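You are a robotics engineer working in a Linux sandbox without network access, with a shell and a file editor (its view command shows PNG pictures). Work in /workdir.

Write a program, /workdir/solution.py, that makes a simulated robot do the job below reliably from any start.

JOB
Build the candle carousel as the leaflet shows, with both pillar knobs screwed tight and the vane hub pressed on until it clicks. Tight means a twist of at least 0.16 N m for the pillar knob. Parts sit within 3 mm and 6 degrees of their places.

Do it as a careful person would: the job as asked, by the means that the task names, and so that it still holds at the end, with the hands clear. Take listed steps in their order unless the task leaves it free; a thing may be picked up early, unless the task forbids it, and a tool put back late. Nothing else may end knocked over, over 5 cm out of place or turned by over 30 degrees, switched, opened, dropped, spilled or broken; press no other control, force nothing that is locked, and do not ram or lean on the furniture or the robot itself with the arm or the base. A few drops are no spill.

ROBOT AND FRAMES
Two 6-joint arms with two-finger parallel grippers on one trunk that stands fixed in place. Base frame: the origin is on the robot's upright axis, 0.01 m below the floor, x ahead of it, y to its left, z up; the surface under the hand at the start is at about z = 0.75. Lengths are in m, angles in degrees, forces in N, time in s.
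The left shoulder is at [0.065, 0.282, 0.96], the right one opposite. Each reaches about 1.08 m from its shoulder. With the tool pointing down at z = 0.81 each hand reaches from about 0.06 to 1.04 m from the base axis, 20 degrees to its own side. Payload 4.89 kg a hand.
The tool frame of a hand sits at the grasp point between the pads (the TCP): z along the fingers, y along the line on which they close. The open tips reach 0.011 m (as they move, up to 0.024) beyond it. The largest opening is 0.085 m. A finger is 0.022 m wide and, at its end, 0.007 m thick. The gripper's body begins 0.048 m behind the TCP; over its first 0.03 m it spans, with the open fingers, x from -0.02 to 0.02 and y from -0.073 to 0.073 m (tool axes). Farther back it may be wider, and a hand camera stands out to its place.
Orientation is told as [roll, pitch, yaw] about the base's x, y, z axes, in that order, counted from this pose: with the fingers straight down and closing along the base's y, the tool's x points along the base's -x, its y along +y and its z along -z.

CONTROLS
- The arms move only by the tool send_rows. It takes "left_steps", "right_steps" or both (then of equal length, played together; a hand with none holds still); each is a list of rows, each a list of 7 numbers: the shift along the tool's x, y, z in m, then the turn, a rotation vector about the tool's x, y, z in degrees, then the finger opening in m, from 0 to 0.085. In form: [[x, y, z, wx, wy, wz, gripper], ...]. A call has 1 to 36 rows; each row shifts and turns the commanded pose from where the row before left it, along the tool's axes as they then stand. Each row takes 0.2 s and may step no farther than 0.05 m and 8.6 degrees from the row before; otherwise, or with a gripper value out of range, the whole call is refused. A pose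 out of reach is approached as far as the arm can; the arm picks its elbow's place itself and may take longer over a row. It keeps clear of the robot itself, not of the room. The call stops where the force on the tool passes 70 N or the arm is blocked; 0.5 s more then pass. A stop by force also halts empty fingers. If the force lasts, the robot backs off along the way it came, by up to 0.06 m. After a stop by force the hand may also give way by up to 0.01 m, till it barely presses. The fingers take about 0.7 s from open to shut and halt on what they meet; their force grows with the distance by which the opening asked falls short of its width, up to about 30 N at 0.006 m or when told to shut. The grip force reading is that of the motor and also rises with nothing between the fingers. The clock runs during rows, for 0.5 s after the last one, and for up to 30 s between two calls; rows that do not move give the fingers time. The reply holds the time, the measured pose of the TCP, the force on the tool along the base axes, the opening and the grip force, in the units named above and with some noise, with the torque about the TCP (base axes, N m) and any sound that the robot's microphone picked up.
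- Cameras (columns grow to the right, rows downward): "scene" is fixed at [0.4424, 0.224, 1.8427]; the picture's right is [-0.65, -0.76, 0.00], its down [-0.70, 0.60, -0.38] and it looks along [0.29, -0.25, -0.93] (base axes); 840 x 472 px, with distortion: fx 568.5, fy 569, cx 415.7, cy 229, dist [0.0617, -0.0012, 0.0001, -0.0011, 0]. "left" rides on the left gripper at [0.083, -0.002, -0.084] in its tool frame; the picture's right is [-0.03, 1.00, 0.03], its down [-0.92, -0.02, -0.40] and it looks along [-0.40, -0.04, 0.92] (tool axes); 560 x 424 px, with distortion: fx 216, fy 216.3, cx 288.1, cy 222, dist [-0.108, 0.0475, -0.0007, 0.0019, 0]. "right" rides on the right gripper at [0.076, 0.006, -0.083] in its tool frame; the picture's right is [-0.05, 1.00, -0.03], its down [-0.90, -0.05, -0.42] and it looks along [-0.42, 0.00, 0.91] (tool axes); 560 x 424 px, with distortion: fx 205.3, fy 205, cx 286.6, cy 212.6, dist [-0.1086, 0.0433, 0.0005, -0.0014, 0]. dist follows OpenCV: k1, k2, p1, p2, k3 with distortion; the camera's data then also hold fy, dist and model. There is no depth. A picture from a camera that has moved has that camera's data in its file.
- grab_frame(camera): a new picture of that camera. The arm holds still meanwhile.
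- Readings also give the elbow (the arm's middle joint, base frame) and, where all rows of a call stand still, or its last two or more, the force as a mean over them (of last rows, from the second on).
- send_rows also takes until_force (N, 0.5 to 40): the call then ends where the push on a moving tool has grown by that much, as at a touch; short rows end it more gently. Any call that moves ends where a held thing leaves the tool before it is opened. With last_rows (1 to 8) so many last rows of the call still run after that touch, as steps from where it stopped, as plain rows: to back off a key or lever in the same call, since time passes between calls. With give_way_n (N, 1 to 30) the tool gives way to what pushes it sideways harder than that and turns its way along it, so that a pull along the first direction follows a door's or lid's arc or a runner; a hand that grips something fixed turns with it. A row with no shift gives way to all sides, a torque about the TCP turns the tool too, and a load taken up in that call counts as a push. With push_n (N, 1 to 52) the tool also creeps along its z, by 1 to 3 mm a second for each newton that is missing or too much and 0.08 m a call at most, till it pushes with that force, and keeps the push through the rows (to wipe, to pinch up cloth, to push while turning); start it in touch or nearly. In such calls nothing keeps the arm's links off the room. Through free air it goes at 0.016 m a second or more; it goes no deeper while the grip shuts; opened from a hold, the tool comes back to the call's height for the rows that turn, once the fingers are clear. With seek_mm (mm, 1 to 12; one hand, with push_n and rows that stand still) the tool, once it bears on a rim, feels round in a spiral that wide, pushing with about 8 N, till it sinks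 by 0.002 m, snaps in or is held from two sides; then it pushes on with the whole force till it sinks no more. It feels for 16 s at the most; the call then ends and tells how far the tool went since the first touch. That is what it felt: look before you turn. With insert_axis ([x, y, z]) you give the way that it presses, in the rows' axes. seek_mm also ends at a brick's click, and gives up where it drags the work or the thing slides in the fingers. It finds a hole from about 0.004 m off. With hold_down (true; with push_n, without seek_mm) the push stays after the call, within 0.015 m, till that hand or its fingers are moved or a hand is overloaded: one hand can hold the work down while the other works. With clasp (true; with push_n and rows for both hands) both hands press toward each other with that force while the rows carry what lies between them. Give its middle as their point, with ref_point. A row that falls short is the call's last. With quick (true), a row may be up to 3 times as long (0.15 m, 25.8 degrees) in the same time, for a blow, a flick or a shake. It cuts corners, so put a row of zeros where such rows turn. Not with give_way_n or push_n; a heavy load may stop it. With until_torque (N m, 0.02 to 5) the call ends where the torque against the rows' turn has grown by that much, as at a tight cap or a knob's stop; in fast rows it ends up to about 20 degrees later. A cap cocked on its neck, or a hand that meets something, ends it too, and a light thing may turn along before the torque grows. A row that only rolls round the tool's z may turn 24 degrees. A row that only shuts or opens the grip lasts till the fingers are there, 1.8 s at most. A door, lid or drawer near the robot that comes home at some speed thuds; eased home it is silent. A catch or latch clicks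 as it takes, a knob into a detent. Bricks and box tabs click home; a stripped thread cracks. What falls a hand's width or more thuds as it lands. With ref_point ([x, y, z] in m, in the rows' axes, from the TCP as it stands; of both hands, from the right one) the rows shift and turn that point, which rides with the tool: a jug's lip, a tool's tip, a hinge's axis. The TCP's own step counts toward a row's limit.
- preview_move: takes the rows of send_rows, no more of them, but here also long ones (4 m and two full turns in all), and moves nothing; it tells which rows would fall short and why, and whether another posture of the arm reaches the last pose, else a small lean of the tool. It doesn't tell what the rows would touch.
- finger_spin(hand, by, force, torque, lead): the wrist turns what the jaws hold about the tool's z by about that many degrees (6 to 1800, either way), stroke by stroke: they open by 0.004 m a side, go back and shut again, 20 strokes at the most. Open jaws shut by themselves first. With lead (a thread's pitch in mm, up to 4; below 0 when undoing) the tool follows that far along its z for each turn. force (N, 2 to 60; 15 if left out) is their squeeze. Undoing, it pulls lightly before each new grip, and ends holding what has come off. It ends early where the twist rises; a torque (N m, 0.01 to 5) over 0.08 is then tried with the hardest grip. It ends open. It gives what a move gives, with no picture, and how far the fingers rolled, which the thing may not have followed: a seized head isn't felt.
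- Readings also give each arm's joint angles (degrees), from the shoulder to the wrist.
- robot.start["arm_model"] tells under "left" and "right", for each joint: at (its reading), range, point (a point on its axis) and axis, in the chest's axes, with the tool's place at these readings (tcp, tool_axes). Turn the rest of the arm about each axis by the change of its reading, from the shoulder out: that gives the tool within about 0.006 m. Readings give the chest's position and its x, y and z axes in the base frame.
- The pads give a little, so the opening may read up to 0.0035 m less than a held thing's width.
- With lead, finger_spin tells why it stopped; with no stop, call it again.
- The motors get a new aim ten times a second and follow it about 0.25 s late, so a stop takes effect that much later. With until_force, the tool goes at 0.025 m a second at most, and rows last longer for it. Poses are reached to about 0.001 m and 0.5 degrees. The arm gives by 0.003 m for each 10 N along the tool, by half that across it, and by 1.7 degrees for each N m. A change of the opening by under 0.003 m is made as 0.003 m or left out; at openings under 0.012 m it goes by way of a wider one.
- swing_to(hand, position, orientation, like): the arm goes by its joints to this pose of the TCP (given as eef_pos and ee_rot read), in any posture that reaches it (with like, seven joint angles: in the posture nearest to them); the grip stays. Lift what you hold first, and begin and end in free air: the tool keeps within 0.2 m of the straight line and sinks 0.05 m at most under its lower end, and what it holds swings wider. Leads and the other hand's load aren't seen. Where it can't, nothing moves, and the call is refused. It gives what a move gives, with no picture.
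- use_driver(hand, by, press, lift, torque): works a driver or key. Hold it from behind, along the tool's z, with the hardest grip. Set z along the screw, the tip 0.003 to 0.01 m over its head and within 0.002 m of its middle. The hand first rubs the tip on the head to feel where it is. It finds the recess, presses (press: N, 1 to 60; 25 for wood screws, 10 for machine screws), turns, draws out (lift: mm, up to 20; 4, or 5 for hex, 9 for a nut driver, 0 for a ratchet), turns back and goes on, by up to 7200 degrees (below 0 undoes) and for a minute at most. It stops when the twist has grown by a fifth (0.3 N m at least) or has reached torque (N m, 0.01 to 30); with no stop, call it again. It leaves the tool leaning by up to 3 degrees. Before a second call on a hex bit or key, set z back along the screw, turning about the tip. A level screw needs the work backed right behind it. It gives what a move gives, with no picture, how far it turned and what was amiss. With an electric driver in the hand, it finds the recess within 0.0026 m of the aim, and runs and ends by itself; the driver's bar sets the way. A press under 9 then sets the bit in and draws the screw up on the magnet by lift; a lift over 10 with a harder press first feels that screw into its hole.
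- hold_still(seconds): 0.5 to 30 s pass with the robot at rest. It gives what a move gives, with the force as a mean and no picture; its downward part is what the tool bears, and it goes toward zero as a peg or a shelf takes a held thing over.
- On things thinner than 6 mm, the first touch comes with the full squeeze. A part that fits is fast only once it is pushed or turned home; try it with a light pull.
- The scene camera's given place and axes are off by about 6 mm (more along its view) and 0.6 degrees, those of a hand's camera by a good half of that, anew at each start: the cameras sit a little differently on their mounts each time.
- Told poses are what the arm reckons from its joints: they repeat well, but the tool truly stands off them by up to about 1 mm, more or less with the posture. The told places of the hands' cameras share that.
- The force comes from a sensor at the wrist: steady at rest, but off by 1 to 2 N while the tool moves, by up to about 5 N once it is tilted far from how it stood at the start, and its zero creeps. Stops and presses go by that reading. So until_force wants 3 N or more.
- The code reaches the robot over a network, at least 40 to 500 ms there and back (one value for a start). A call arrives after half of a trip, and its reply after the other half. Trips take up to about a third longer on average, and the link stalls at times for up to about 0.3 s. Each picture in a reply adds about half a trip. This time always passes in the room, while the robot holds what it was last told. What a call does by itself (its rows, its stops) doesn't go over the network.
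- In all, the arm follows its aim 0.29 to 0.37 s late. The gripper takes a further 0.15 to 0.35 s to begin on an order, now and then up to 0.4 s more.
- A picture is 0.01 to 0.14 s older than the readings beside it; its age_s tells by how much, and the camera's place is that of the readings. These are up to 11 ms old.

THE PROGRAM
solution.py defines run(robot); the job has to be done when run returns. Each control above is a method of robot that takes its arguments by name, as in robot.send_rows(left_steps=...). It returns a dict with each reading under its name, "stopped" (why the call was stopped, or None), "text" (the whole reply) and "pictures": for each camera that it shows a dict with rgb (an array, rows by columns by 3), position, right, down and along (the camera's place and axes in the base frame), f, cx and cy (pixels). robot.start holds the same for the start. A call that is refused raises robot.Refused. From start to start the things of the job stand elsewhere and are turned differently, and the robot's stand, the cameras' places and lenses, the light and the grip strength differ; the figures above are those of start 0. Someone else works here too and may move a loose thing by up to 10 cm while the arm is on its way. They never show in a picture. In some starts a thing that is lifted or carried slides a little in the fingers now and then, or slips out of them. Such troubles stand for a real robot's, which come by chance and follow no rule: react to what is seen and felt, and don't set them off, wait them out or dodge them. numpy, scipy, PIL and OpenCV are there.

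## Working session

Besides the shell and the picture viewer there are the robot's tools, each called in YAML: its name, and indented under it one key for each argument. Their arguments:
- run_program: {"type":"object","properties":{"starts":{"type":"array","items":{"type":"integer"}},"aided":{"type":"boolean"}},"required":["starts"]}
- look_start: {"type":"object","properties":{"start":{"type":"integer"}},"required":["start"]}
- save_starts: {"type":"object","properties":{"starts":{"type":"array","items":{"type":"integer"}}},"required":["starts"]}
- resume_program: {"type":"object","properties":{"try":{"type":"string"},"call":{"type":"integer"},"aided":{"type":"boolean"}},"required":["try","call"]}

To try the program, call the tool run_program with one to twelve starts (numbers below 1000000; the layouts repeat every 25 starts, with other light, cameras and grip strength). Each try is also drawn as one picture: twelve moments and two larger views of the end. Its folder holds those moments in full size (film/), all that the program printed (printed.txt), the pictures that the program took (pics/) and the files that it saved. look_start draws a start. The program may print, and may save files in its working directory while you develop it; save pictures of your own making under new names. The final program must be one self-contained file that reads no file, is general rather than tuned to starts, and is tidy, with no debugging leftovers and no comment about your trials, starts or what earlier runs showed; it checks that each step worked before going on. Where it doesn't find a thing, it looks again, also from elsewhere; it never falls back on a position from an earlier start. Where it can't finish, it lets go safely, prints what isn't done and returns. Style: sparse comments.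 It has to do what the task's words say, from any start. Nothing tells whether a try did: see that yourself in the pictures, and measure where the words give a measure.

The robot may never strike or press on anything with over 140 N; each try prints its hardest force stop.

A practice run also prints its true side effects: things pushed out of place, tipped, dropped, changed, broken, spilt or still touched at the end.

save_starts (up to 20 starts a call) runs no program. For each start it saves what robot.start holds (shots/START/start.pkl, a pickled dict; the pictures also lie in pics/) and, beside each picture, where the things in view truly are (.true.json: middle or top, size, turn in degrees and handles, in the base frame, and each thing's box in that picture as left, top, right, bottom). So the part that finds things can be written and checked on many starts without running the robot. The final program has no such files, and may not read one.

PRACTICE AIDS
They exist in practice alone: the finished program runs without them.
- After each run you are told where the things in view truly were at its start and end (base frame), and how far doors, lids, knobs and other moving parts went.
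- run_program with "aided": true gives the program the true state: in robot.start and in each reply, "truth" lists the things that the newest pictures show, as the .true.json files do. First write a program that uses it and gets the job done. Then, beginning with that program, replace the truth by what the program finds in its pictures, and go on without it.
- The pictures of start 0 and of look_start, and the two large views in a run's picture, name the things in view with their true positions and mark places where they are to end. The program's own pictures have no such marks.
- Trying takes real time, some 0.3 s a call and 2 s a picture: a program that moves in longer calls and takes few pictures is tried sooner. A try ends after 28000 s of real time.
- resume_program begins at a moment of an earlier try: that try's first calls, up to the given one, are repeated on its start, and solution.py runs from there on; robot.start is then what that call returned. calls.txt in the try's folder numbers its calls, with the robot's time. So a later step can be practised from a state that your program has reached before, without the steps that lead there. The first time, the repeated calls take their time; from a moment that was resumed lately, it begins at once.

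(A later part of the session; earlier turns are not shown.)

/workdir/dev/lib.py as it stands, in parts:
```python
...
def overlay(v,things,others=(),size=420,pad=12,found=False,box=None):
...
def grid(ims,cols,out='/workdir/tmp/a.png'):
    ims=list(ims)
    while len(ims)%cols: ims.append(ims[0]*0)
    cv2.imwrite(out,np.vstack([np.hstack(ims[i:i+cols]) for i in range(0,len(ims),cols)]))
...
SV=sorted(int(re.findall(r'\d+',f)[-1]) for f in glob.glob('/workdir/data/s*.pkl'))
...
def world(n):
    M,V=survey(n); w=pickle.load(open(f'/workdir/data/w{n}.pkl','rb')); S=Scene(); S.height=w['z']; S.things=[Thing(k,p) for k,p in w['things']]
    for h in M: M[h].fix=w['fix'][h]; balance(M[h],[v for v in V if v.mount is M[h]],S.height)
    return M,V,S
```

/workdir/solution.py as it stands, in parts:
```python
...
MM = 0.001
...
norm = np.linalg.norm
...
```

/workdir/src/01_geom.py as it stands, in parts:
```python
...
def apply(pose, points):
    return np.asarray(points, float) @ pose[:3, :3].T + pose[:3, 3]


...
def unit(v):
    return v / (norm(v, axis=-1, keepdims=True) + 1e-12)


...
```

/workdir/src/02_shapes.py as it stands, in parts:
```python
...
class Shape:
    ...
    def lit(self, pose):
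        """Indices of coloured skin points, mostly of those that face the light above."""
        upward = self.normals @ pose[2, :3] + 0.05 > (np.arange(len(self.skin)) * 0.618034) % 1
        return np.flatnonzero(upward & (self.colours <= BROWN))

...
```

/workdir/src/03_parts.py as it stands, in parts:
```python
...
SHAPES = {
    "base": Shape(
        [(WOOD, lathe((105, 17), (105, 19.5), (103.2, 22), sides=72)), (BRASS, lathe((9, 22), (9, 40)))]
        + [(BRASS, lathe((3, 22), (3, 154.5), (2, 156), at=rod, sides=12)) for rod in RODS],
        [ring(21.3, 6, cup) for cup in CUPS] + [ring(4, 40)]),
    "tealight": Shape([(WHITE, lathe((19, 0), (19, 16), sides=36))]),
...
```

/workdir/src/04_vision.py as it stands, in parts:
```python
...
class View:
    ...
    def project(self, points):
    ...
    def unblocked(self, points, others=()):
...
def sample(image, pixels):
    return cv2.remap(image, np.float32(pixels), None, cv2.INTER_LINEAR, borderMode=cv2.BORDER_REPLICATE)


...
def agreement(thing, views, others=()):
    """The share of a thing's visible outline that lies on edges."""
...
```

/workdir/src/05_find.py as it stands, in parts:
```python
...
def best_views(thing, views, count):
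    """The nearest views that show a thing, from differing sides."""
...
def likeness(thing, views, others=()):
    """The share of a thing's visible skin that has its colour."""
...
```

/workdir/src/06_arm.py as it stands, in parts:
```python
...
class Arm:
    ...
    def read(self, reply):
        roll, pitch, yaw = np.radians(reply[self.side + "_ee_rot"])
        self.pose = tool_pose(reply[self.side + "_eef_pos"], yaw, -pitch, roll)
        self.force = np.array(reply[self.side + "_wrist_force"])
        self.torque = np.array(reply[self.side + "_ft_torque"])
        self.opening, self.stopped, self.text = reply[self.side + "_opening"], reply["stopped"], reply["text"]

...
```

run_program:
  starts: [102,103,106,109,110,113,115,116,117,119,121,122]
  aided: true

```text
start 102: the program ran to its end; ended at 61 s after 38 calls; force stops 0; side effects: none; picture: runs/025_start102/film.png
truly, at the start (base frame, m): carousel base middle [0.891, -0.053, 0.814], turned -64.0 degrees; turntable middle [1.067, -0.399, 0.815], turned 69.0 degrees; snowman middle [0.901, -0.377, 0.766], turned -177.0 degrees; fir tree middle [0.899, -0.261, 0.766], turned 158.0 degrees; fir tree middle [0.753, -0.358, 0.766], turned -54.0 degrees; pillar middle [1.011, -0.234, 0.804], turned -152.0 degrees; pillar middle [1.019, -0.295, 0.804], turned -46.0 degrees; crossbar middle [0.72, -0.005, 0.742], turned -62.0 degrees; vane middle [0.763, 0.379, 0.742], turned -79.0 degrees; vane middle [0.811, 0.231, 0.742], turned 105.0 degrees; vane middle [0.853, 0.408, 0.742], turned 39.0 degrees; vane middle [0.907, 0.269, 0.758], turned 17.0 degrees; vane middle [0.928, 0.2, 0.758], turned 16.0 degrees; vane middle [0.948, 0.131, 0.758], turned 17.0 degrees; cream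 tealight middle [0.692, -0.548, 0.744], turned -98.0 degrees; cream tealight middle [0.767, -0.456, 0.744], turned 19.0 degrees
truly, at the end (base frame, m): carousel base middle [0.891, -0.053, 0.814], turned -64.0 degrees; turntable middle [1.067, -0.399, 0.815], turned 69.0 degrees; snowman middle [0.901, -0.377, 0.766], turned -177.0 degrees; fir tree middle [0.899, -0.261, 0.766], turned 158.0 degrees; fir tree middle [0.753, -0.358, 0.766], turned -54.0 degrees; pillar middle [1.011, -0.234, 0.804], turned -152.0 degrees; pillar middle [1.019, -0.295, 0.804], turned -46.0 degrees; crossbar middle [0.72, -0.005, 0.742], turned -62.0 degrees; vane middle [0.763, 0.379, 0.742], turned -79.0 degrees; vane middle [0.811, 0.231, 0.742], turned 105.0 degrees; vane middle [0.853, 0.408, 0.742], turned 39.0 degrees; vane middle [0.907, 0.269, 0.758], turned 17.0 degrees; vane middle [0.928, 0.2, 0.758], turned 16.0 degrees; vane middle [0.948, 0.131, 0.758], turned 17.0 degrees; cream tealight middle [0.692, -0.548, 0.744], turned -98.0 degrees; cream tealight middle [0.767, -0.456, 0.744], turned 19.0 degrees

start 103: the program ran to its end; ended at 66 s after 38 calls; force stops 0; side effects: none; picture: runs/025_start103/film.png
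truly, at the start (base frame, m): carousel base middle [0.868, 0.055, 0.815], turned -99.0 degrees; turntable middle [0.995, -0.383, 0.816], turned -154.0 degrees; snowman middle [0.849, -0.38, 0.767], turned -89.0 degrees; fir tree middle [0.779, -0.145, 0.767], turned 62.0 degrees; fir tree middle [0.881, -0.258, 0.767], turned 108.0 degrees; pillar middle [0.943, -0.132, 0.805], turned -75.0 degrees; pillar middle [0.941, -0.181, 0.805], turned -157.0 degrees; crossbar middle [0.704, -0.022, 0.743], turned -78.0 degrees; vane middle [0.692, 0.318, 0.759], turned -7.0 degrees; vane middle [0.684, 0.246, 0.759], turned -7.0 degrees; vane middle [0.676, 0.175, 0.759], turned -7.0 degrees; vane middle [0.897, 0.376, 0.744], turned -103.0 degrees; vane middle [0.983, 0.239, 0.744], turned -122.0 degrees; vane middle [0.681, 0.421, 0.744], turned -160.0 degrees; cream tealight middle [0.661, 0.093, 0.745], turned -98.0 degrees; cream tealight middle [0.695, -0.174, 0.745], turned -73.0 degrees
truly, at the end (base frame, m): carousel base middle [0.868, 0.055, 0.815], turned -99.0 degrees; turntable middle [0.995, -0.383, 0.816], turned -154.0 degrees; snowman middle [0.849, -0.38, 0.767], turned -89.0 degrees; fir tree middle [0.779, -0.145, 0.767], turned 62.0 degrees; fir tree middle [0.881, -0.258, 0.767], turned 108.0 degrees; pillar middle [0.943, -0.132, 0.805], turned -75.0 degrees; pillar middle [0.941, -0.181, 0.805], turned -157.0 degrees; crossbar middle [0.704, -0.022, 0.743], turned -78.0 degrees; vane middle [0.692, 0.318, 0.759], turned -7.0 degrees; vane middle [0.684, 0.246, 0.759], turned -7.0 degrees; vane middle [0.676, 0.175, 0.759], turned -7.0 degrees; vane middle [0.897, 0.376, 0.744], turned -103.0 degrees; vane middle [0.983, 0.239, 0.744],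 turned -122.0 degrees; vane middle [0.681, 0.421, 0.744], turned -160.0 degrees; cream tealight middle [0.661, 0.093, 0.745], turned -98.0 degrees; cream tealight middle [0.695, -0.174, 0.745], turned -73.0 degrees

start 106: the program ran to its end; ended at 63 s after 38 calls; force stops 0; side effects: none; picture: runs/025_start106/film.png
truly, at the start (base frame, m): carousel base middle [0.839, 0.102, 0.823], turned -5.0 degrees; turntable middle [0.964, -0.263, 0.824], turned -119.0 degrees; snowman middle [0.998, -0.112, 0.775], turned -165.0 degrees; fir tree middle [0.873, -0.352, 0.775], turned 44.0 degrees; fir tree middle [0.715, -0.321, 0.775], turned 84.0 degrees; pillar middle [0.868, -0.09, 0.813], turned 60.0 degrees; pillar middle [0.894, -0.127, 0.813], turned -49.0 degrees; crossbar middle [0.687, 0.109, 0.751], turned 83.0 degrees; vane middle [0.679, 0.532, 0.752], turned -10.0 degrees; vane middle [0.738, 0.313, 0.767], turned -6.0 degrees; vane middle [0.73, 0.242, 0.767], turned -6.0 degrees; vane middle [0.786, 0.477, 0.752], turned 87.0 degrees; vane middle [0.942, 0.314, 0.752], turned 87.0 degrees; vane middle [0.915, 0.449, 0.752], turned 75.0 degrees; cream tealight middle [0.646, -0.032, 0.753], turned -58.0 degrees; cream tealight middle [0.607, 0.086, 0.753], turned -151.0 degrees
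truly, at the end (base frame, m): carousel base middle [0.839, 0.102, 0.823], turned -5.0 degrees; turntable middle [0.964, -0.263, 0.824], turned -119.0 degrees; snowman middle [0.998, -0.112, 0.775], turned -165.0 degrees; fir tree middle [0.873, -0.352, 0.775], turned 44.0 degrees; fir tree middle [0.715, -0.321, 0.775], turned 84.0 degrees; pillar middle [0.868, -0.09, 0.813], turned 60.0 degrees; pillar middle [0.894, -0.127, 0.813], turned -49.0 degrees; crossbar middle [0.687, 0.109, 0.751], turned 83.0 degrees; vane middle [0.679, 0.532, 0.752], turned -10.0 degrees; vane middle [0.738, 0.313, 0.767], turned -6.0 degrees; vane middle [0.73, 0.242, 0.767], turned -6.0 degrees; vane middle [0.786, 0.477, 0.752], turned 87.0 degrees; vane middle [0.942, 0.314, 0.752], turned 87.0 degrees; vane middle [0.915, 0.449, 0.752], turned 75.0 degrees; cream tealight middle [0.646, -0.032, 0.753], turned -58.0 degrees; cream tealight middle [0.607, 0.086, 0.753], turned -151.0 degrees

start 109: the program ran to its end; ended at 61 s after 38 calls; force stops 0; side effects: none; picture: runs/025_start109/film.png
truly, at the start (base frame, m): carousel base middle [0.816, -0.031, 0.815], turned -106.0 degrees; turntable middle [1.02, -0.319, 0.816], turned -20.0 degrees; snowman middle [0.599, -0.262, 0.767], turned 114.0 degrees; fir tree middle [0.844, -0.279, 0.767], turned 146.0 degrees; fir tree middle [0.619, -0.425, 0.767], turned 37.0 degrees; pillar middle [0.924, -0.237, 0.805], turned 50.0 degrees; pillar middle [0.903, -0.277, 0.805], turned 77.0 degrees; crossbar middle [0.67, -0.158, 0.743], turned 84.0 degrees; vane middle [0.688, 0.301, 0.759], turned 4.0 degrees; vane middle [0.599, 0.128, 0.744], turned -96.0 degrees; vane middle [0.726, 0.191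, 0.744], turned 69.0 degrees; vane middle [0.891, 0.392, 0.744], turned -48.0 degrees; vane middle [0.632, 0.356, 0.744], turned 172.0 degrees; vane middle [0.722, 0.423, 0.744], turned 77.0 degrees; cream tealight middle [0.634, -0.351, 0.745], turned -90.0 degrees; cream tealight middle [0.683, -0.481, 0.745], turned 163.0 degrees
truly, at the end (base frame, m): carousel base middle [0.816, -0.031, 0.815], turned -106.0 degrees; turntable middle [1.02, -0.319, 0.816], turned -20.0 degrees; snowman middle [0.599, -0.262, 0.767], turned 114.0 degrees; fir tree middle [0.844, -0.279, 0.767], turned 146.0 degrees; fir tree middle [0.619, -0.425, 0.767], turned 37.0 degrees; pillar middle [0.924, -0.237, 0.805], turned 50.0 degrees; pillar middle [0.903, -0.277, 0.805], turned 77.0 degrees; crossbar middle [0.67, -0.158, 0.743], turned 84.0 degrees; vane middle [0.688, 0.301, 0.759], turned 4.0 degrees; vane middle [0.599, 0.128, 0.744], turned -96.0 degrees; vane middle [0.726, 0.191, 0.744], turned 69.0 degrees; vane middle [0.891, 0.392, 0.744], turned -48.0 degrees; vane middle [0.632, 0.356, 0.744], turned 172.0 degrees; vane middle [0.722, 0.423, 0.744], turned 77.0 degrees; cream tealight middle [0.634, -0.351, 0.745], turned -90.0 degrees; cream tealight middle [0.683, -0.481, 0.745], turned 163.0 degrees

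start 110: the program ran to its end; ended at 66 s after 38 calls; force stops 0; side effects: none; picture: runs/025_start110/film.png
truly, at the start (base frame, m): carousel base middle [0.866, -0.24, 0.825], turned -101.0 degrees; turntable middle [0.804, -0.565, 0.838], turned 37.0 degrees; snowman middle [0.753, -0.463, 0.777], turned -63.0 degrees; fir tree middle [0.715, -0.573, 0.777], turned 142.0 degrees; fir tree middle [0.804, -0.068, 0.777], turned 158.0 degrees; pillar middle [0.845, -0.426, 0.815], turned 135.0 degrees; pillar middle [0.845, -0.489, 0.815], turned -28.0 degrees; crossbar middle [0.693, -0.179, 0.753], turned 86.0 degrees; vane middle [0.822, 0.118, 0.754], turned -121.0 degrees; vane middle [0.764, 0.23, 0.754], turned -127.0 degrees; vane middle [0.764, -0.01, 0.769], turned -9.0 degrees; vane middle [1.035, 0.133, 0.754], turned -98.0 degrees; vane middle [0.934, 0.0, 0.769], turned 17.0 degrees; vane middle [0.955, -0.069, 0.769], turned 17.0 degrees; cream tealight middle [0.64, -0.196, 0.755], turned 173.0 degrees; cream tealight middle [0.691, -0.365, 0.755], turned -175.0 degrees
truly, at the end (base frame, m): carousel base middle [0.866, -0.24, 0.825], turned -101.0 degrees; turntable middle [0.804, -0.565, 0.838], turned 37.0 degrees; snowman middle [0.753, -0.463, 0.777], turned -63.0 degrees; fir tree middle [0.715, -0.573, 0.777], turned 142.0 degrees; fir tree middle [0.804, -0.068, 0.777], turned 158.0 degrees; pillar middle [0.845, -0.426, 0.815], turned 135.0 degrees; pillar middle [0.845, -0.489, 0.815], turned -28.0 degrees; crossbar middle [0.693, -0.179, 0.753], turned 86.0 degrees; vane middle [0.822, 0.118, 0.754], turned -121.0 degrees; vane middle [0.764, 0.23, 0.754], turned -127.0 degrees; vane middle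 [0.764, -0.01, 0.769], turned -9.0 degrees; vane middle [1.035, 0.133, 0.754], turned -98.0 degrees; vane middle [0.934, 0.0, 0.769], turned 17.0 degrees; vane middle [0.955, -0.069, 0.769], turned 17.0 degrees; cream tealight middle [0.64, -0.196, 0.755], turned 173.0 degrees; cream tealight middle [0.691, -0.365, 0.755], turned -175.0 degrees

start 113: the program ran to its end; ended at 63 s after 38 calls; force stops 0; side effects: none; picture: runs/025_start113/film.png
truly, at the start (base frame, m): carousel base middle [0.842, -0.155, 0.813], turned -90.0 degrees; turntable middle [0.755, -0.609, 0.814], turned -65.0 degrees; snowman middle [0.999, -0.481, 0.765], turned -170.0 degrees; fir tree middle [0.732, -0.429, 0.765], turned 45.0 degrees; fir tree middle [0.69, -0.299, 0.765], turned 54.0 degrees; pillar middle [0.877, -0.352, 0.803], turned 55.0 degrees; pillar middle [0.913, -0.382, 0.803], turned 40.0 degrees; crossbar middle [0.64, -0.117, 0.741], turned -91.0 degrees; vane middle [0.792, 0.242, 0.742], turned -17.0 degrees; vane middle [0.764, 0.024, 0.742], turned -72.0 degrees; vane middle [0.659, 0.211, 0.742], turned 57.0 degrees; vane middle [0.941, 0.261, 0.742], turned 33.0 degrees; vane middle [0.894, 0.086, 0.757], turned 1.0 degrees; vane middle [0.923, -0.023, 0.742], turned 17.0 degrees; cream tealight middle [0.635, -0.368, 0.743], turned 4.0 degrees; cream tealight middle [0.623, -0.551, 0.743], turned 25.0 degrees
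truly, at the end (base frame, m): carousel base middle [0.842, -0.155, 0.813], turned -90.0 degrees; turntable middle [0.755, -0.609, 0.814], turned -65.0 degrees; snowman middle [0.999, -0.481, 0.765], turned -170.0 degrees; fir tree middle [0.732, -0.429, 0.765], turned 45.0 degrees; fir tree middle [0.69, -0.299, 0.765], turned 54.0 degrees; pillar middle [0.877, -0.352, 0.803], turned 55.0 degrees; pillar middle [0.913, -0.382, 0.803], turned 40.0 degrees; crossbar middle [0.64, -0.117, 0.741], turned -91.0 degrees; vane middle [0.792, 0.242, 0.742], turned -17.0 degrees; vane middle [0.764, 0.024, 0.742], turned -72.0 degrees; vane middle [0.659, 0.211, 0.742], turned 57.0 degrees; vane middle [0.941, 0.261, 0.742], turned 33.0 degrees; vane middle [0.894, 0.086, 0.757], turned 1.0 degrees; vane middle [0.923, -0.023, 0.742], turned 17.0 degrees; cream tealight middle [0.635, -0.368, 0.743], turned 4.0 degrees; cream tealight middle [0.623, -0.551, 0.743], turned 25.0 degrees

start 115: the program ran to its end; ended at 63 s after 38 calls; force stops 0; side effects: none; picture: runs/025_start115/film.png
truly, at the start (base frame, m): carousel base middle [0.881, -0.149, 0.809], turned 176.0 degrees; turntable middle [0.935, -0.598, 0.81], turned 131.0 degrees; snowman middle [0.627, -0.183, 0.761], turned -155.0 degrees; fir tree middle [0.702, -0.445, 0.761], turned 102.0 degrees; fir tree middle [0.729, -0.575, 0.761], turned 33.0 degrees; pillar middle [0.93, -0.376, 0.799], turned 171.0 degrees; pillar middle [0.912, -0.426, 0.799], turned -58.0 degrees; crossbar middle [0.717, -0.106, 0.737], turned -95.0 degrees; vane middle [0.763, 0.197, 0.753], turned -17.0 degrees; vane middle [0.715, 0.354, 0.738], turned -165.0 degrees; vane middle [0.721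, 0.059, 0.753], turned -17.0 degrees; vane middle [0.835, 0.275, 0.738], turned 40.0 degrees; vane middle [0.926, 0.114, 0.738], turned 89.0 degrees; vane middle [0.87, 0.004, 0.753], turned -13.0 degrees; cream tealight middle [0.832, -0.414, 0.739], turned 161.0 degrees; cream tealight middle [0.678, -0.232, 0.739], turned -55.0 degrees
truly, at the end (base frame, m): carousel base middle [0.881, -0.149, 0.809], turned 176.0 degrees; turntable middle [0.935, -0.598, 0.81], turned 131.0 degrees; snowman middle [0.627, -0.183, 0.761], turned -155.0 degrees; fir tree middle [0.702, -0.445, 0.761], turned 102.0 degrees; fir tree middle [0.729, -0.575, 0.761], turned 33.0 degrees; pillar middle [0.93, -0.376, 0.799], turned 171.0 degrees; pillar middle [0.912, -0.426, 0.799], turned -58.0 degrees; crossbar middle [0.717, -0.106, 0.737], turned -95.0 degrees; vane middle [0.763, 0.197, 0.753], turned -17.0 degrees; vane middle [0.715, 0.354, 0.738], turned -165.0 degrees; vane middle [0.721, 0.059, 0.753], turned -17.0 degrees; vane middle [0.835, 0.275, 0.738], turned 40.0 degrees; vane middle [0.926, 0.114, 0.738], turned 89.0 degrees; vane middle [0.87, 0.004, 0.753], turned -13.0 degrees; cream tealight middle [0.832, -0.414, 0.739], turned 161.0 degrees; cream tealight middle [0.678, -0.232, 0.739], turned -55.0 degrees

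start 116: the program ran to its end; ended at 63 s after 38 calls; force stops 0; side effects: none; picture: runs/025_start116/film.png
truly, at the start (base frame, m): carousel base middle [0.849, -0.145, 0.816], turned -100.0 degrees; turntable middle [1.006, -0.564, 0.817], turned -91.0 degrees; snowman middle [0.653, -0.45, 0.768], turned 128.0 degrees; fir tree middle [0.766, -0.291, 0.768], turned -53.0 degrees; fir tree middle [0.881, -0.317, 0.768], turned 112.0 degrees; pillar middle [0.862, -0.376, 0.806], turned -150.0 degrees; pillar middle [0.88, -0.42, 0.806], turned 166.0 degrees; crossbar middle [0.695, -0.146, 0.744], turned -106.0 degrees; vane middle [0.673, 0.158, 0.744], turned 75.0 degrees; vane middle [0.788, 0.04, 0.744], turned -75.0 degrees; vane middle [0.848, 0.312, 0.744], turned 126.0 degrees; vane middle [0.995, 0.103, 0.744], turned 171.0 degrees; vane middle [0.983, 0.033, 0.744], turned 177.0 degrees; vane middle [1.085, 0.268, 0.744], turned 32.0 degrees; cream tealight middle [0.805, -0.344, 0.746], turned -69.0 degrees; cream tealight middle [0.755, -0.44, 0.746], turned 24.0 degrees
truly, at the end (base frame, m): carousel base middle [0.849, -0.145, 0.816], turned -100.0 degrees; turntable middle [1.006, -0.564, 0.817], turned -91.0 degrees; snowman middle [0.653, -0.45, 0.768], turned 128.0 degrees; fir tree middle [0.766, -0.291, 0.768], turned -53.0 degrees; fir tree middle [0.881, -0.317, 0.768], turned 112.0 degrees; pillar middle [0.862, -0.376, 0.806], turned -150.0 degrees; pillar middle [0.88, -0.42, 0.806], turned 166.0 degrees; crossbar middle [0.695, -0.146, 0.744], turned -106.0 degrees; vane middle [0.673, 0.158, 0.744], turned 75.0 degrees; vane middle [0.788, 0.04, 0.744], turned -75.0 degrees; vane middle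 [0.848, 0.312, 0.744], turned 126.0 degrees; vane middle [0.995, 0.103, 0.744], turned 171.0 degrees; vane middle [0.983, 0.033, 0.744], turned 177.0 degrees; vane middle [1.085, 0.268, 0.744], turned 32.0 degrees; cream tealight middle [0.805, -0.344, 0.746], turned -69.0 degrees; cream tealight middle [0.755, -0.44, 0.746], turned 24.0 degrees

start 117: the program ran to its end; ended at 66 s after 38 calls; force stops 0; side effects: none; picture: runs/025_start117/film.png
truly, at the start (base frame, m): carousel base middle [0.87, -0.119, 0.814], turned -109.0 degrees; turntable middle [0.894, -0.583, 0.815], turned 105.0 degrees; snowman middle [0.875, -0.358, 0.766], turned -115.0 degrees; fir tree middle [0.718, -0.314, 0.766], turned -72.0 degrees; fir tree middle [0.757, -0.459, 0.766], turned -17.0 degrees; pillar middle [0.975, -0.349, 0.804], turned -165.0 degrees; pillar middle [0.979, -0.401, 0.804], turned -69.0 degrees; crossbar middle [0.707, -0.188, 0.742], turned 90.0 degrees; vane middle [0.851, 0.298, 0.742], turned -178.0 degrees; vane middle [0.807, 0.153, 0.758], turned -6.0 degrees; vane middle [0.677, 0.141, 0.742], turned 68.0 degrees; vane middle [1.022, 0.276, 0.742], turned 67.0 degrees; vane middle [0.928, 0.093, 0.758], turned -20.0 degrees; vane middle [0.983, 0.03, 0.742], turned 16.0 degrees; cream tealight middle [0.841, -0.444, 0.744], turned -17.0 degrees; cream tealight middle [0.703, -0.582, 0.744], turned -9.0 degrees
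truly, at the end (base frame, m): carousel base middle [0.87, -0.119, 0.814], turned -109.0 degrees; turntable middle [0.894, -0.583, 0.815], turned 105.0 degrees; snowman middle [0.875, -0.358, 0.766], turned -115.0 degrees; fir tree middle [0.718, -0.314, 0.766], turned -72.0 degrees; fir tree middle [0.757, -0.459, 0.766], turned -17.0 degrees; pillar middle [0.975, -0.349, 0.804], turned -165.0 degrees; pillar middle [0.979, -0.401, 0.804], turned -69.0 degrees; crossbar middle [0.707, -0.188, 0.742], turned 90.0 degrees; vane middle [0.851, 0.298, 0.742], turned -178.0 degrees; vane middle [0.807, 0.153, 0.758], turned -6.0 degrees; vane middle [0.677, 0.141, 0.742], turned 68.0 degrees; vane middle [1.022, 0.276, 0.742], turned 67.0 degrees; vane middle [0.928, 0.093, 0.758], turned -20.0 degrees; vane middle [0.983, 0.03, 0.742], turned 16.0 degrees; cream tealight middle [0.841, -0.444, 0.744], turned -17.0 degrees; cream tealight middle [0.703, -0.582, 0.744], turned -9.0 degrees

start 119: the program ran to its end; ended at 69 s after 38 calls; force stops 0; side effects: none; picture: runs/025_start119/film.png
truly, at the start (base frame, m): carousel base middle [0.808, -0.156, 0.811], turned -101.0 degrees; turntable middle [0.801, -0.593, 0.824], turned -9.0 degrees; snowman middle [0.991, -0.235, 0.763], turned 30.0 degrees; fir tree middle [0.683, -0.505, 0.763], turned -92.0 degrees; fir tree middle [0.849, -0.342, 0.763], turned -72.0 degrees; pillar middle [0.853, -0.448, 0.801], turned -153.0 degrees; pillar middle [0.821, -0.477, 0.801], turned 0.0 degrees; crossbar middle [0.612, -0.2, 0.739], turned 75.0 degrees; vane middle [0.73, 0.28, 0.74], turned -130.0 degrees; vane middle [0.838, 0.302, 0.74], turned 82.0 degrees; vane middle [0.795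, 0.096, 0.74], turned 95.0 degrees; vane middle [1.055, 0.191, 0.74], turned -21.0 degrees; vane middle [1.023, 0.088, 0.74], turned 169.0 degrees; vane middle [0.955, -0.005, 0.74], turned -140.0 degrees; cream tealight middle [0.654, -0.583, 0.741], turned -101.0 degrees; cream tealight middle [0.566, -0.538, 0.741], turned -26.0 degrees
truly, at the end (base frame, m): carousel base middle [0.808, -0.156, 0.811], turned -101.0 degrees; turntable middle [0.801, -0.593, 0.824], turned -9.0 degrees; snowman middle [0.991, -0.235, 0.763], turned 30.0 degrees; fir tree middle [0.683, -0.505, 0.763], turned -92.0 degrees; fir tree middle [0.849, -0.342, 0.763], turned -72.0 degrees; pillar middle [0.853, -0.448, 0.801], turned -153.0 degrees; pillar middle [0.821, -0.477, 0.801], turned 0.0 degrees; crossbar middle [0.612, -0.2, 0.739], turned 75.0 degrees; vane middle [0.73, 0.28, 0.74], turned -130.0 degrees; vane middle [0.838, 0.302, 0.74], turned 82.0 degrees; vane middle [0.795, 0.096, 0.74], turned 95.0 degrees; vane middle [1.055, 0.191, 0.74], turned -21.0 degrees; vane middle [1.023, 0.088, 0.74], turned 169.0 degrees; vane middle [0.955, -0.005, 0.74], turned -140.0 degrees; cream tealight middle [0.654, -0.583, 0.741], turned -101.0 degrees; cream tealight middle [0.566, -0.538, 0.741], turned -26.0 degrees

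start 121: the program ran to its end; ended at 63 s after 38 calls; force stops 0; side effects: none; picture: runs/025_start121/film.png
truly, at the start (base frame, m): carousel base middle [0.857, -0.012, 0.822], turned -115.0 degrees; turntable middle [0.982, -0.407, 0.823], turned -171.0 degrees; snowman middle [0.834, -0.216, 0.774], turned 165.0 degrees; fir tree middle [0.664, -0.13, 0.774], turned -78.0 degrees; fir tree middle [0.707, -0.428, 0.774], turned 161.0 degrees; pillar middle [0.905, -0.248, 0.812], turned 128.0 degrees; pillar middle [0.917, -0.285, 0.812], turned -50.0 degrees; crossbar middle [0.655, 0.017, 0.75], turned 78.0 degrees; vane middle [0.706, 0.429, 0.751], turned 64.0 degrees; vane middle [0.808, 0.261, 0.766], turned -9.0 degrees; vane middle [0.795, 0.152, 0.751], turned 3.0 degrees; vane middle [1.057, 0.294, 0.751], turned -99.0 degrees; vane middle [0.965, 0.308, 0.751], turned 67.0 degrees; vane middle [1.002, 0.16, 0.751], turned -31.0 degrees; cream tealight middle [0.598, -0.384, 0.752], turned 35.0 degrees; cream tealight middle [0.784, -0.322, 0.752], turned 109.0 degrees
truly, at the end (base frame, m): carousel base middle [0.857, -0.012, 0.822], turned -115.0 degrees; turntable middle [0.982, -0.407, 0.823], turned -171.0 degrees; snowman middle [0.834, -0.216, 0.774], turned 165.0 degrees; fir tree middle [0.664, -0.13, 0.774], turned -78.0 degrees; fir tree middle [0.707, -0.428, 0.774], turned 161.0 degrees; pillar middle [0.905, -0.248, 0.812], turned 128.0 degrees; pillar middle [0.917, -0.285, 0.812], turned -50.0 degrees; crossbar middle [0.655, 0.017, 0.75], turned 78.0 degrees; vane middle [0.706, 0.429, 0.751], turned 64.0 degrees; vane middle [0.808, 0.261, 0.766], turned -9.0 degrees; vane middle [0.795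, 0.152, 0.751], turned 3.0 degrees; vane middle [1.057, 0.294, 0.751], turned -99.0 degrees; vane middle [0.965, 0.308, 0.751], turned 67.0 degrees; vane middle [1.002, 0.16, 0.751], turned -31.0 degrees; cream tealight middle [0.598, -0.384, 0.752], turned 35.0 degrees; cream tealight middle [0.784, -0.322, 0.752], turned 109.0 degrees

start 122: the program ran to its end; ended at 63 s after 38 calls; force stops 0; side effects: none; picture: runs/025_start122/film.png
truly, at the start (base frame, m): carousel base middle [0.902, -0.164, 0.815], turned -172.0 degrees; turntable middle [0.88, -0.552, 0.816], turned 1.0 degrees; snowman middle [1.004, -0.414, 0.767], turned -73.0 degrees; fir tree middle [0.649, -0.136, 0.767], turned -119.0 degrees; fir tree middle [0.821, -0.355, 0.767], turned -102.0 degrees; pillar middle [0.92, -0.343, 0.805], turned -42.0 degrees; pillar middle [0.921, -0.415, 0.805], turned -96.0 degrees; crossbar middle [0.74, -0.18, 0.743], turned 100.0 degrees; vane middle [0.788, 0.287, 0.744], turned 165.0 degrees; vane middle [0.67, -0.039, 0.744], turned -121.0 degrees; vane middle [0.775, 0.039, 0.759], turned -10.0 degrees; vane middle [0.914, 0.242, 0.744], turned 135.0 degrees; vane middle [0.914, 0.136, 0.759], turned 13.0 degrees; vane middle [1.029, 0.187, 0.744], turned -103.0 degrees; cream tealight middle [0.618, -0.447, 0.745], turned 70.0 degrees; cream tealight middle [0.636, -0.357, 0.745], turned -69.0 degrees
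truly, at the end (base frame, m): carousel base middle [0.902, -0.164, 0.815], turned -172.0 degrees; turntable middle [0.88, -0.552, 0.816], turned 1.0 degrees; snowman middle [1.004, -0.414, 0.767], turned -73.0 degrees; fir tree middle [0.649, -0.136, 0.767], turned -119.0 degrees; fir tree middle [0.821, -0.355, 0.767], turned -102.0 degrees; pillar middle [0.92, -0.343, 0.805], turned -42.0 degrees; pillar middle [0.921, -0.415, 0.805], turned -96.0 degrees; crossbar middle [0.74, -0.18, 0.743], turned 100.0 degrees; vane middle [0.788, 0.287, 0.744], turned 165.0 degrees; vane middle [0.67, -0.039, 0.744], turned -121.0 degrees; vane middle [0.775, 0.039, 0.759], turned -10.0 degrees; vane middle [0.914, 0.242, 0.744], turned 135.0 degrees; vane middle [0.914, 0.136, 0.759], turned 13.0 degrees; vane middle [1.029, 0.187, 0.744], turned -103.0 degrees; cream tealight middle [0.618, -0.447, 0.745], turned 70.0 degrees; cream tealight middle [0.636, -0.357, 0.745], turned -69.0 degrees
```

save_starts:
  starts: [102,103,106,109,110,113,115,116,117,119,121,122]

```text
shots/102: start.pkl, pics/000_scene.true.json, pics/000_right.true.json, pics/000_left.true.json
shots/103: start.pkl, pics/000_scene.true.json, pics/000_right.true.json, pics/000_left.true.json
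shots/106: start.pkl, pics/000_scene.true.json, pics/000_right.true.json, pics/000_left.true.json
shots/109: start.pkl, pics/000_scene.true.json, pics/000_right.true.json, pics/000_left.true.json
shots/110: start.pkl, pics/000_scene.true.json, pics/000_right.true.json, pics/000_left.true.json
shots/113: start.pkl, pics/000_scene.true.json, pics/000_right.true.json, pics/000_left.true.json
shots/115: start.pkl, pics/000_scene.true.json, pics/000_right.true.json, pics/000_left.true.json
shots/116: start.pkl, pics/000_scene.true.json, pics/000_right.true.json, pics/000_left.true.json
shots/117: start.pkl, pics/000_scene.true.json, pics/000_right.true.json, pics/000_left.true.json
shots/119: start.pkl, pics/000_scene.true.json, pics/000_right.true.json, pics/000_left.true.json
shots/121: start.pkl, pics/000_scene.true.json, pics/000_right.true.json, pics/000_left.true.json
shots/122: start.pkl, pics/000_scene.true.json, pics/000_right.true.json, pics/000_left.true.json
```

```bash
cd /workdir; for d in runs/025_start*; do cp $d/survey.pkl data/s${d##*start}.pkl; done; cd dev; sleep 20; python3 tsurvey.py 102 103 106 109 110 113 115 116 117 119 121 122 2>&1 | tail -14
```

```text
102 11s z=0.7359 bas:74 lea:78 tur:68 pil:64 50 rac:74 72 sta:65 cro:78 tea:73 72 70 67 hub:81 kno:84 83 tre:65 57 sno:60 van:83 83 83 83 80 78 
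103 10s z=0.7381 bas:80 lea:84 tur:68 pil:67 56 rac:81 66 sta:63 cro:79 tea:77 75 73 70 hub:78 kno:80 74 tre:61 59 sno:57 van:89 85 85 82 82 82 
106 11s z=0.7471 bas:72 lea:66 tur:65 pil:37 34 rac:80 69 sta:65 cro:81 tea:74 70 65 63 hub:69 kno:82 62 tre:61 54 sno:51 van:88 82 81 78 70 70 
109 10s z=0.7385 bas:71 lea:65 tur:65 pil:63 57 rac:63 57 sta:64 cro:75 tea:78 70 70 67 hub:79 kno:80 80 tre:58 57 sno:57 van:73 71 69 64 63 63 
110 11s z=0.7474 bas:77 lea:70 tur:73 pil:67 67 rac:68 65 sta:68 cro:77 tea:72 72 69 68 hub:77 kno:88 79 tre:51 47 sno:49 van:76 75 72 71 71 70 
113 9s z=0.7363 bas:75 lea:78 tur:76 pil:73 64 rac:79 72 sta:72 cro:87 tea:74 74 71 70 hub:83 kno:83 81 tre:62 58 sno:66 van:87 85 84 82 81 80 
115 9s z=0.7311 bas:74 lea:65 tur:69 pil:60 58 rac:81 74 sta:65 cro:77 tea:70 70 68 67 hub:81 kno:82 79 tre:52 50 sno:48 van:89 86 85 83 82 81 
116 9s z=0.7387 bas:78 lea:71 tur:74 pil:72 62 rac:74 69 sta:79 cro:82 tea:76 76 75 73 hub:86 kno:84 83 tre:64 61 sno:63 van:83 82 81 79 78 78 
117 9s z=0.7360 bas:75 lea:68 tur:71 pil:62 55 rac:81 79 sta:71 cro:79 tea:71 70 70 63 hub:76 kno:83 77 tre:64 58 sno:55 van:88 88 84 83 83 77 
119 9s z=0.7337 bas:74 lea:70 tur:71 pil:62 60 rac:79 77 sta:59 cro:78 tea:73 71 70 66 hub:83 kno:86 77 tre:57 55 sno:67 van:83 83 82 82 80 80 
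121 20s z=0.7447 bas:74 lea:72 tur:64 pil:58 56 rac:80 77 sta:63 cro:85 tea:70 69 68 65 hub:72 kno:80 75 tre:56 50 sno:45 van:84 82 80 80 64 50 
122 11s z=0.7383 bas:78 lea:79 tur:72 pil:64 64 rac:77 76 sta:70 cro:82 tea:75 74 72 69 hub:81 kno:84 82 tre:64 62 sno:65 van:86 85 84 83 80 79 
```

```bash
cd /workdir/dev; cat > t1.py <<'E'
exec(open('lib.py').read())
ims=[]
for n,k in((106,'pillar'),(121,'vane'),(109,'vane')):
    M,V,S=world(n); t=S.all(k)[-1]; B=best_views(t,V,4)
    print(n,k,agreement(t,B,S.things),likeness(t,B,S.things),[(M[h].white,M[h].table) for h in M])
    ims+=[overlay(v,[t],S.things,size=300) for v in B]
    for v in B[:2]: print(np.percentile(sample(v.rgb,v.project(apply(t.pose,t.shape.skin[t.shape.lit(t.pose)]))[None])[0],[20,50,80],axis=0).ravel())
grid(ims,4)
E
python3 t1.py
```

```text
106 pillar 0.49009130655417643 0.41877776 [(array([230.0955, 204.8354, 181.6872]), array([121.,  86.,  61.])), (array([228.101 , 234.2886, 209.7122]), array([109.,  92.,  69.]))]
[107.8  61.8  33.8 164.  100.   55.  183.  114.2  69. ]
[136.   81.8  42.  158.   92.   51.  170.2 104.2  65. ]
121 vane 0.7984450584002682 0.31185207 [(array([206.8779, 203.3141, 177.2891]), array([93., 70., 58.])), (array([232.3307, 219.9364, 207.2777]), array([123.,  92.,  83.]))]
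[250.4 239.  181.4 255.  251.  192.  255.  255.  202. ]
[237. 223. 177. 255. 249. 197. 255. 254. 206.]
109 vane 0.6331117063142779 0.82658815 [(array([230.3491, 223.1161, 201.8286]), array([93., 62., 46.])), (array([237.75  , 229.5208, 214.4617]), array([84., 62., 48.]))]
[193.  173.  129.4 213.  192.  145.  219.  200.  153. ]
[177.4 160.  122.4 195.  177.  136.  211.  193.  147. ]
```

View /workdir/tmp/a.png

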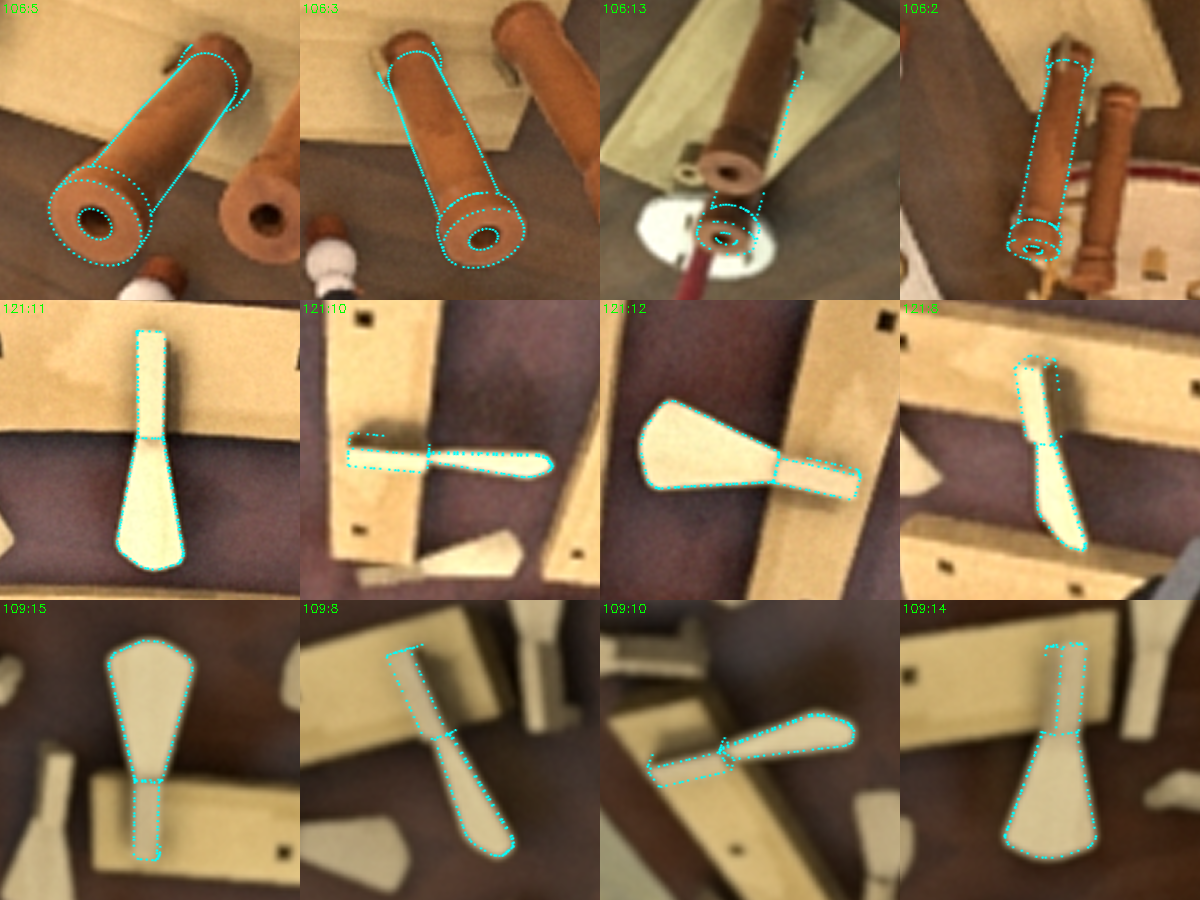

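```bash
cd /workdir/dev; cat > t1.py <<'E'
exec(open('lib.py').read())
acc={k:[0,0] for k in('pillar','tree','snowman','knob','turntable','hub','tealight')}
H=dict(pillar=118,tree=66,snowman=66,knob=28,turntable=165,hub=45,tealight=24)
for n in SV:
    M,V,S=world(n)
    for k in acc:
        for t in S.all(k):
            for v in V:
                d=v.eye-t.middle
                if norm(d)>.38 or unit(d)[2]>.8: continue
                side=unit(np.cross(Z,d)); rs=np.arange(-22,22.01,.2)*MM; zs=np.arange(H[k],-6,-.2)*MM
                if not v.unblocked(t.place+np.outer(np.linspace(.003,H[k]*MM,8),Z),[u for u in S.things if u is not t]).all(): continue
                P=t.place+zs[:,None,None]*Z+rs[None,:,None]*side
                w=norm(d)**-4*(1-unit(d)[2])**2; acc[k][0]=acc[k][0]+w*cv2.remap(v.rgb,np.float32(v.project(P)),None,cv2.INTER_CUBIC)/v.mount.white; acc[k][1]+=w
out=np.zeros((860,221*7,3),np.uint8)
for i,k in enumerate(acc):
    im=np.clip(acc[k][0]/acc[k][1]*300,0,255).astype(np.uint8)[:,:,::-1].copy()
    for c,p in SHAPES[k].painted:
        for q in p[abs(p[:,1])<1e-6]: cv2.circle(im,(int(round(110+q[0]*5000)),int(round(H[k]*5-q[2]*5000))),1,(255,255,0),-1)
    out[:len(im),221*i:221*i+221]=im
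cv2.imwrite('../tmp/a.png',out)
E
python3 t1.py
```

```text
(no output)
```

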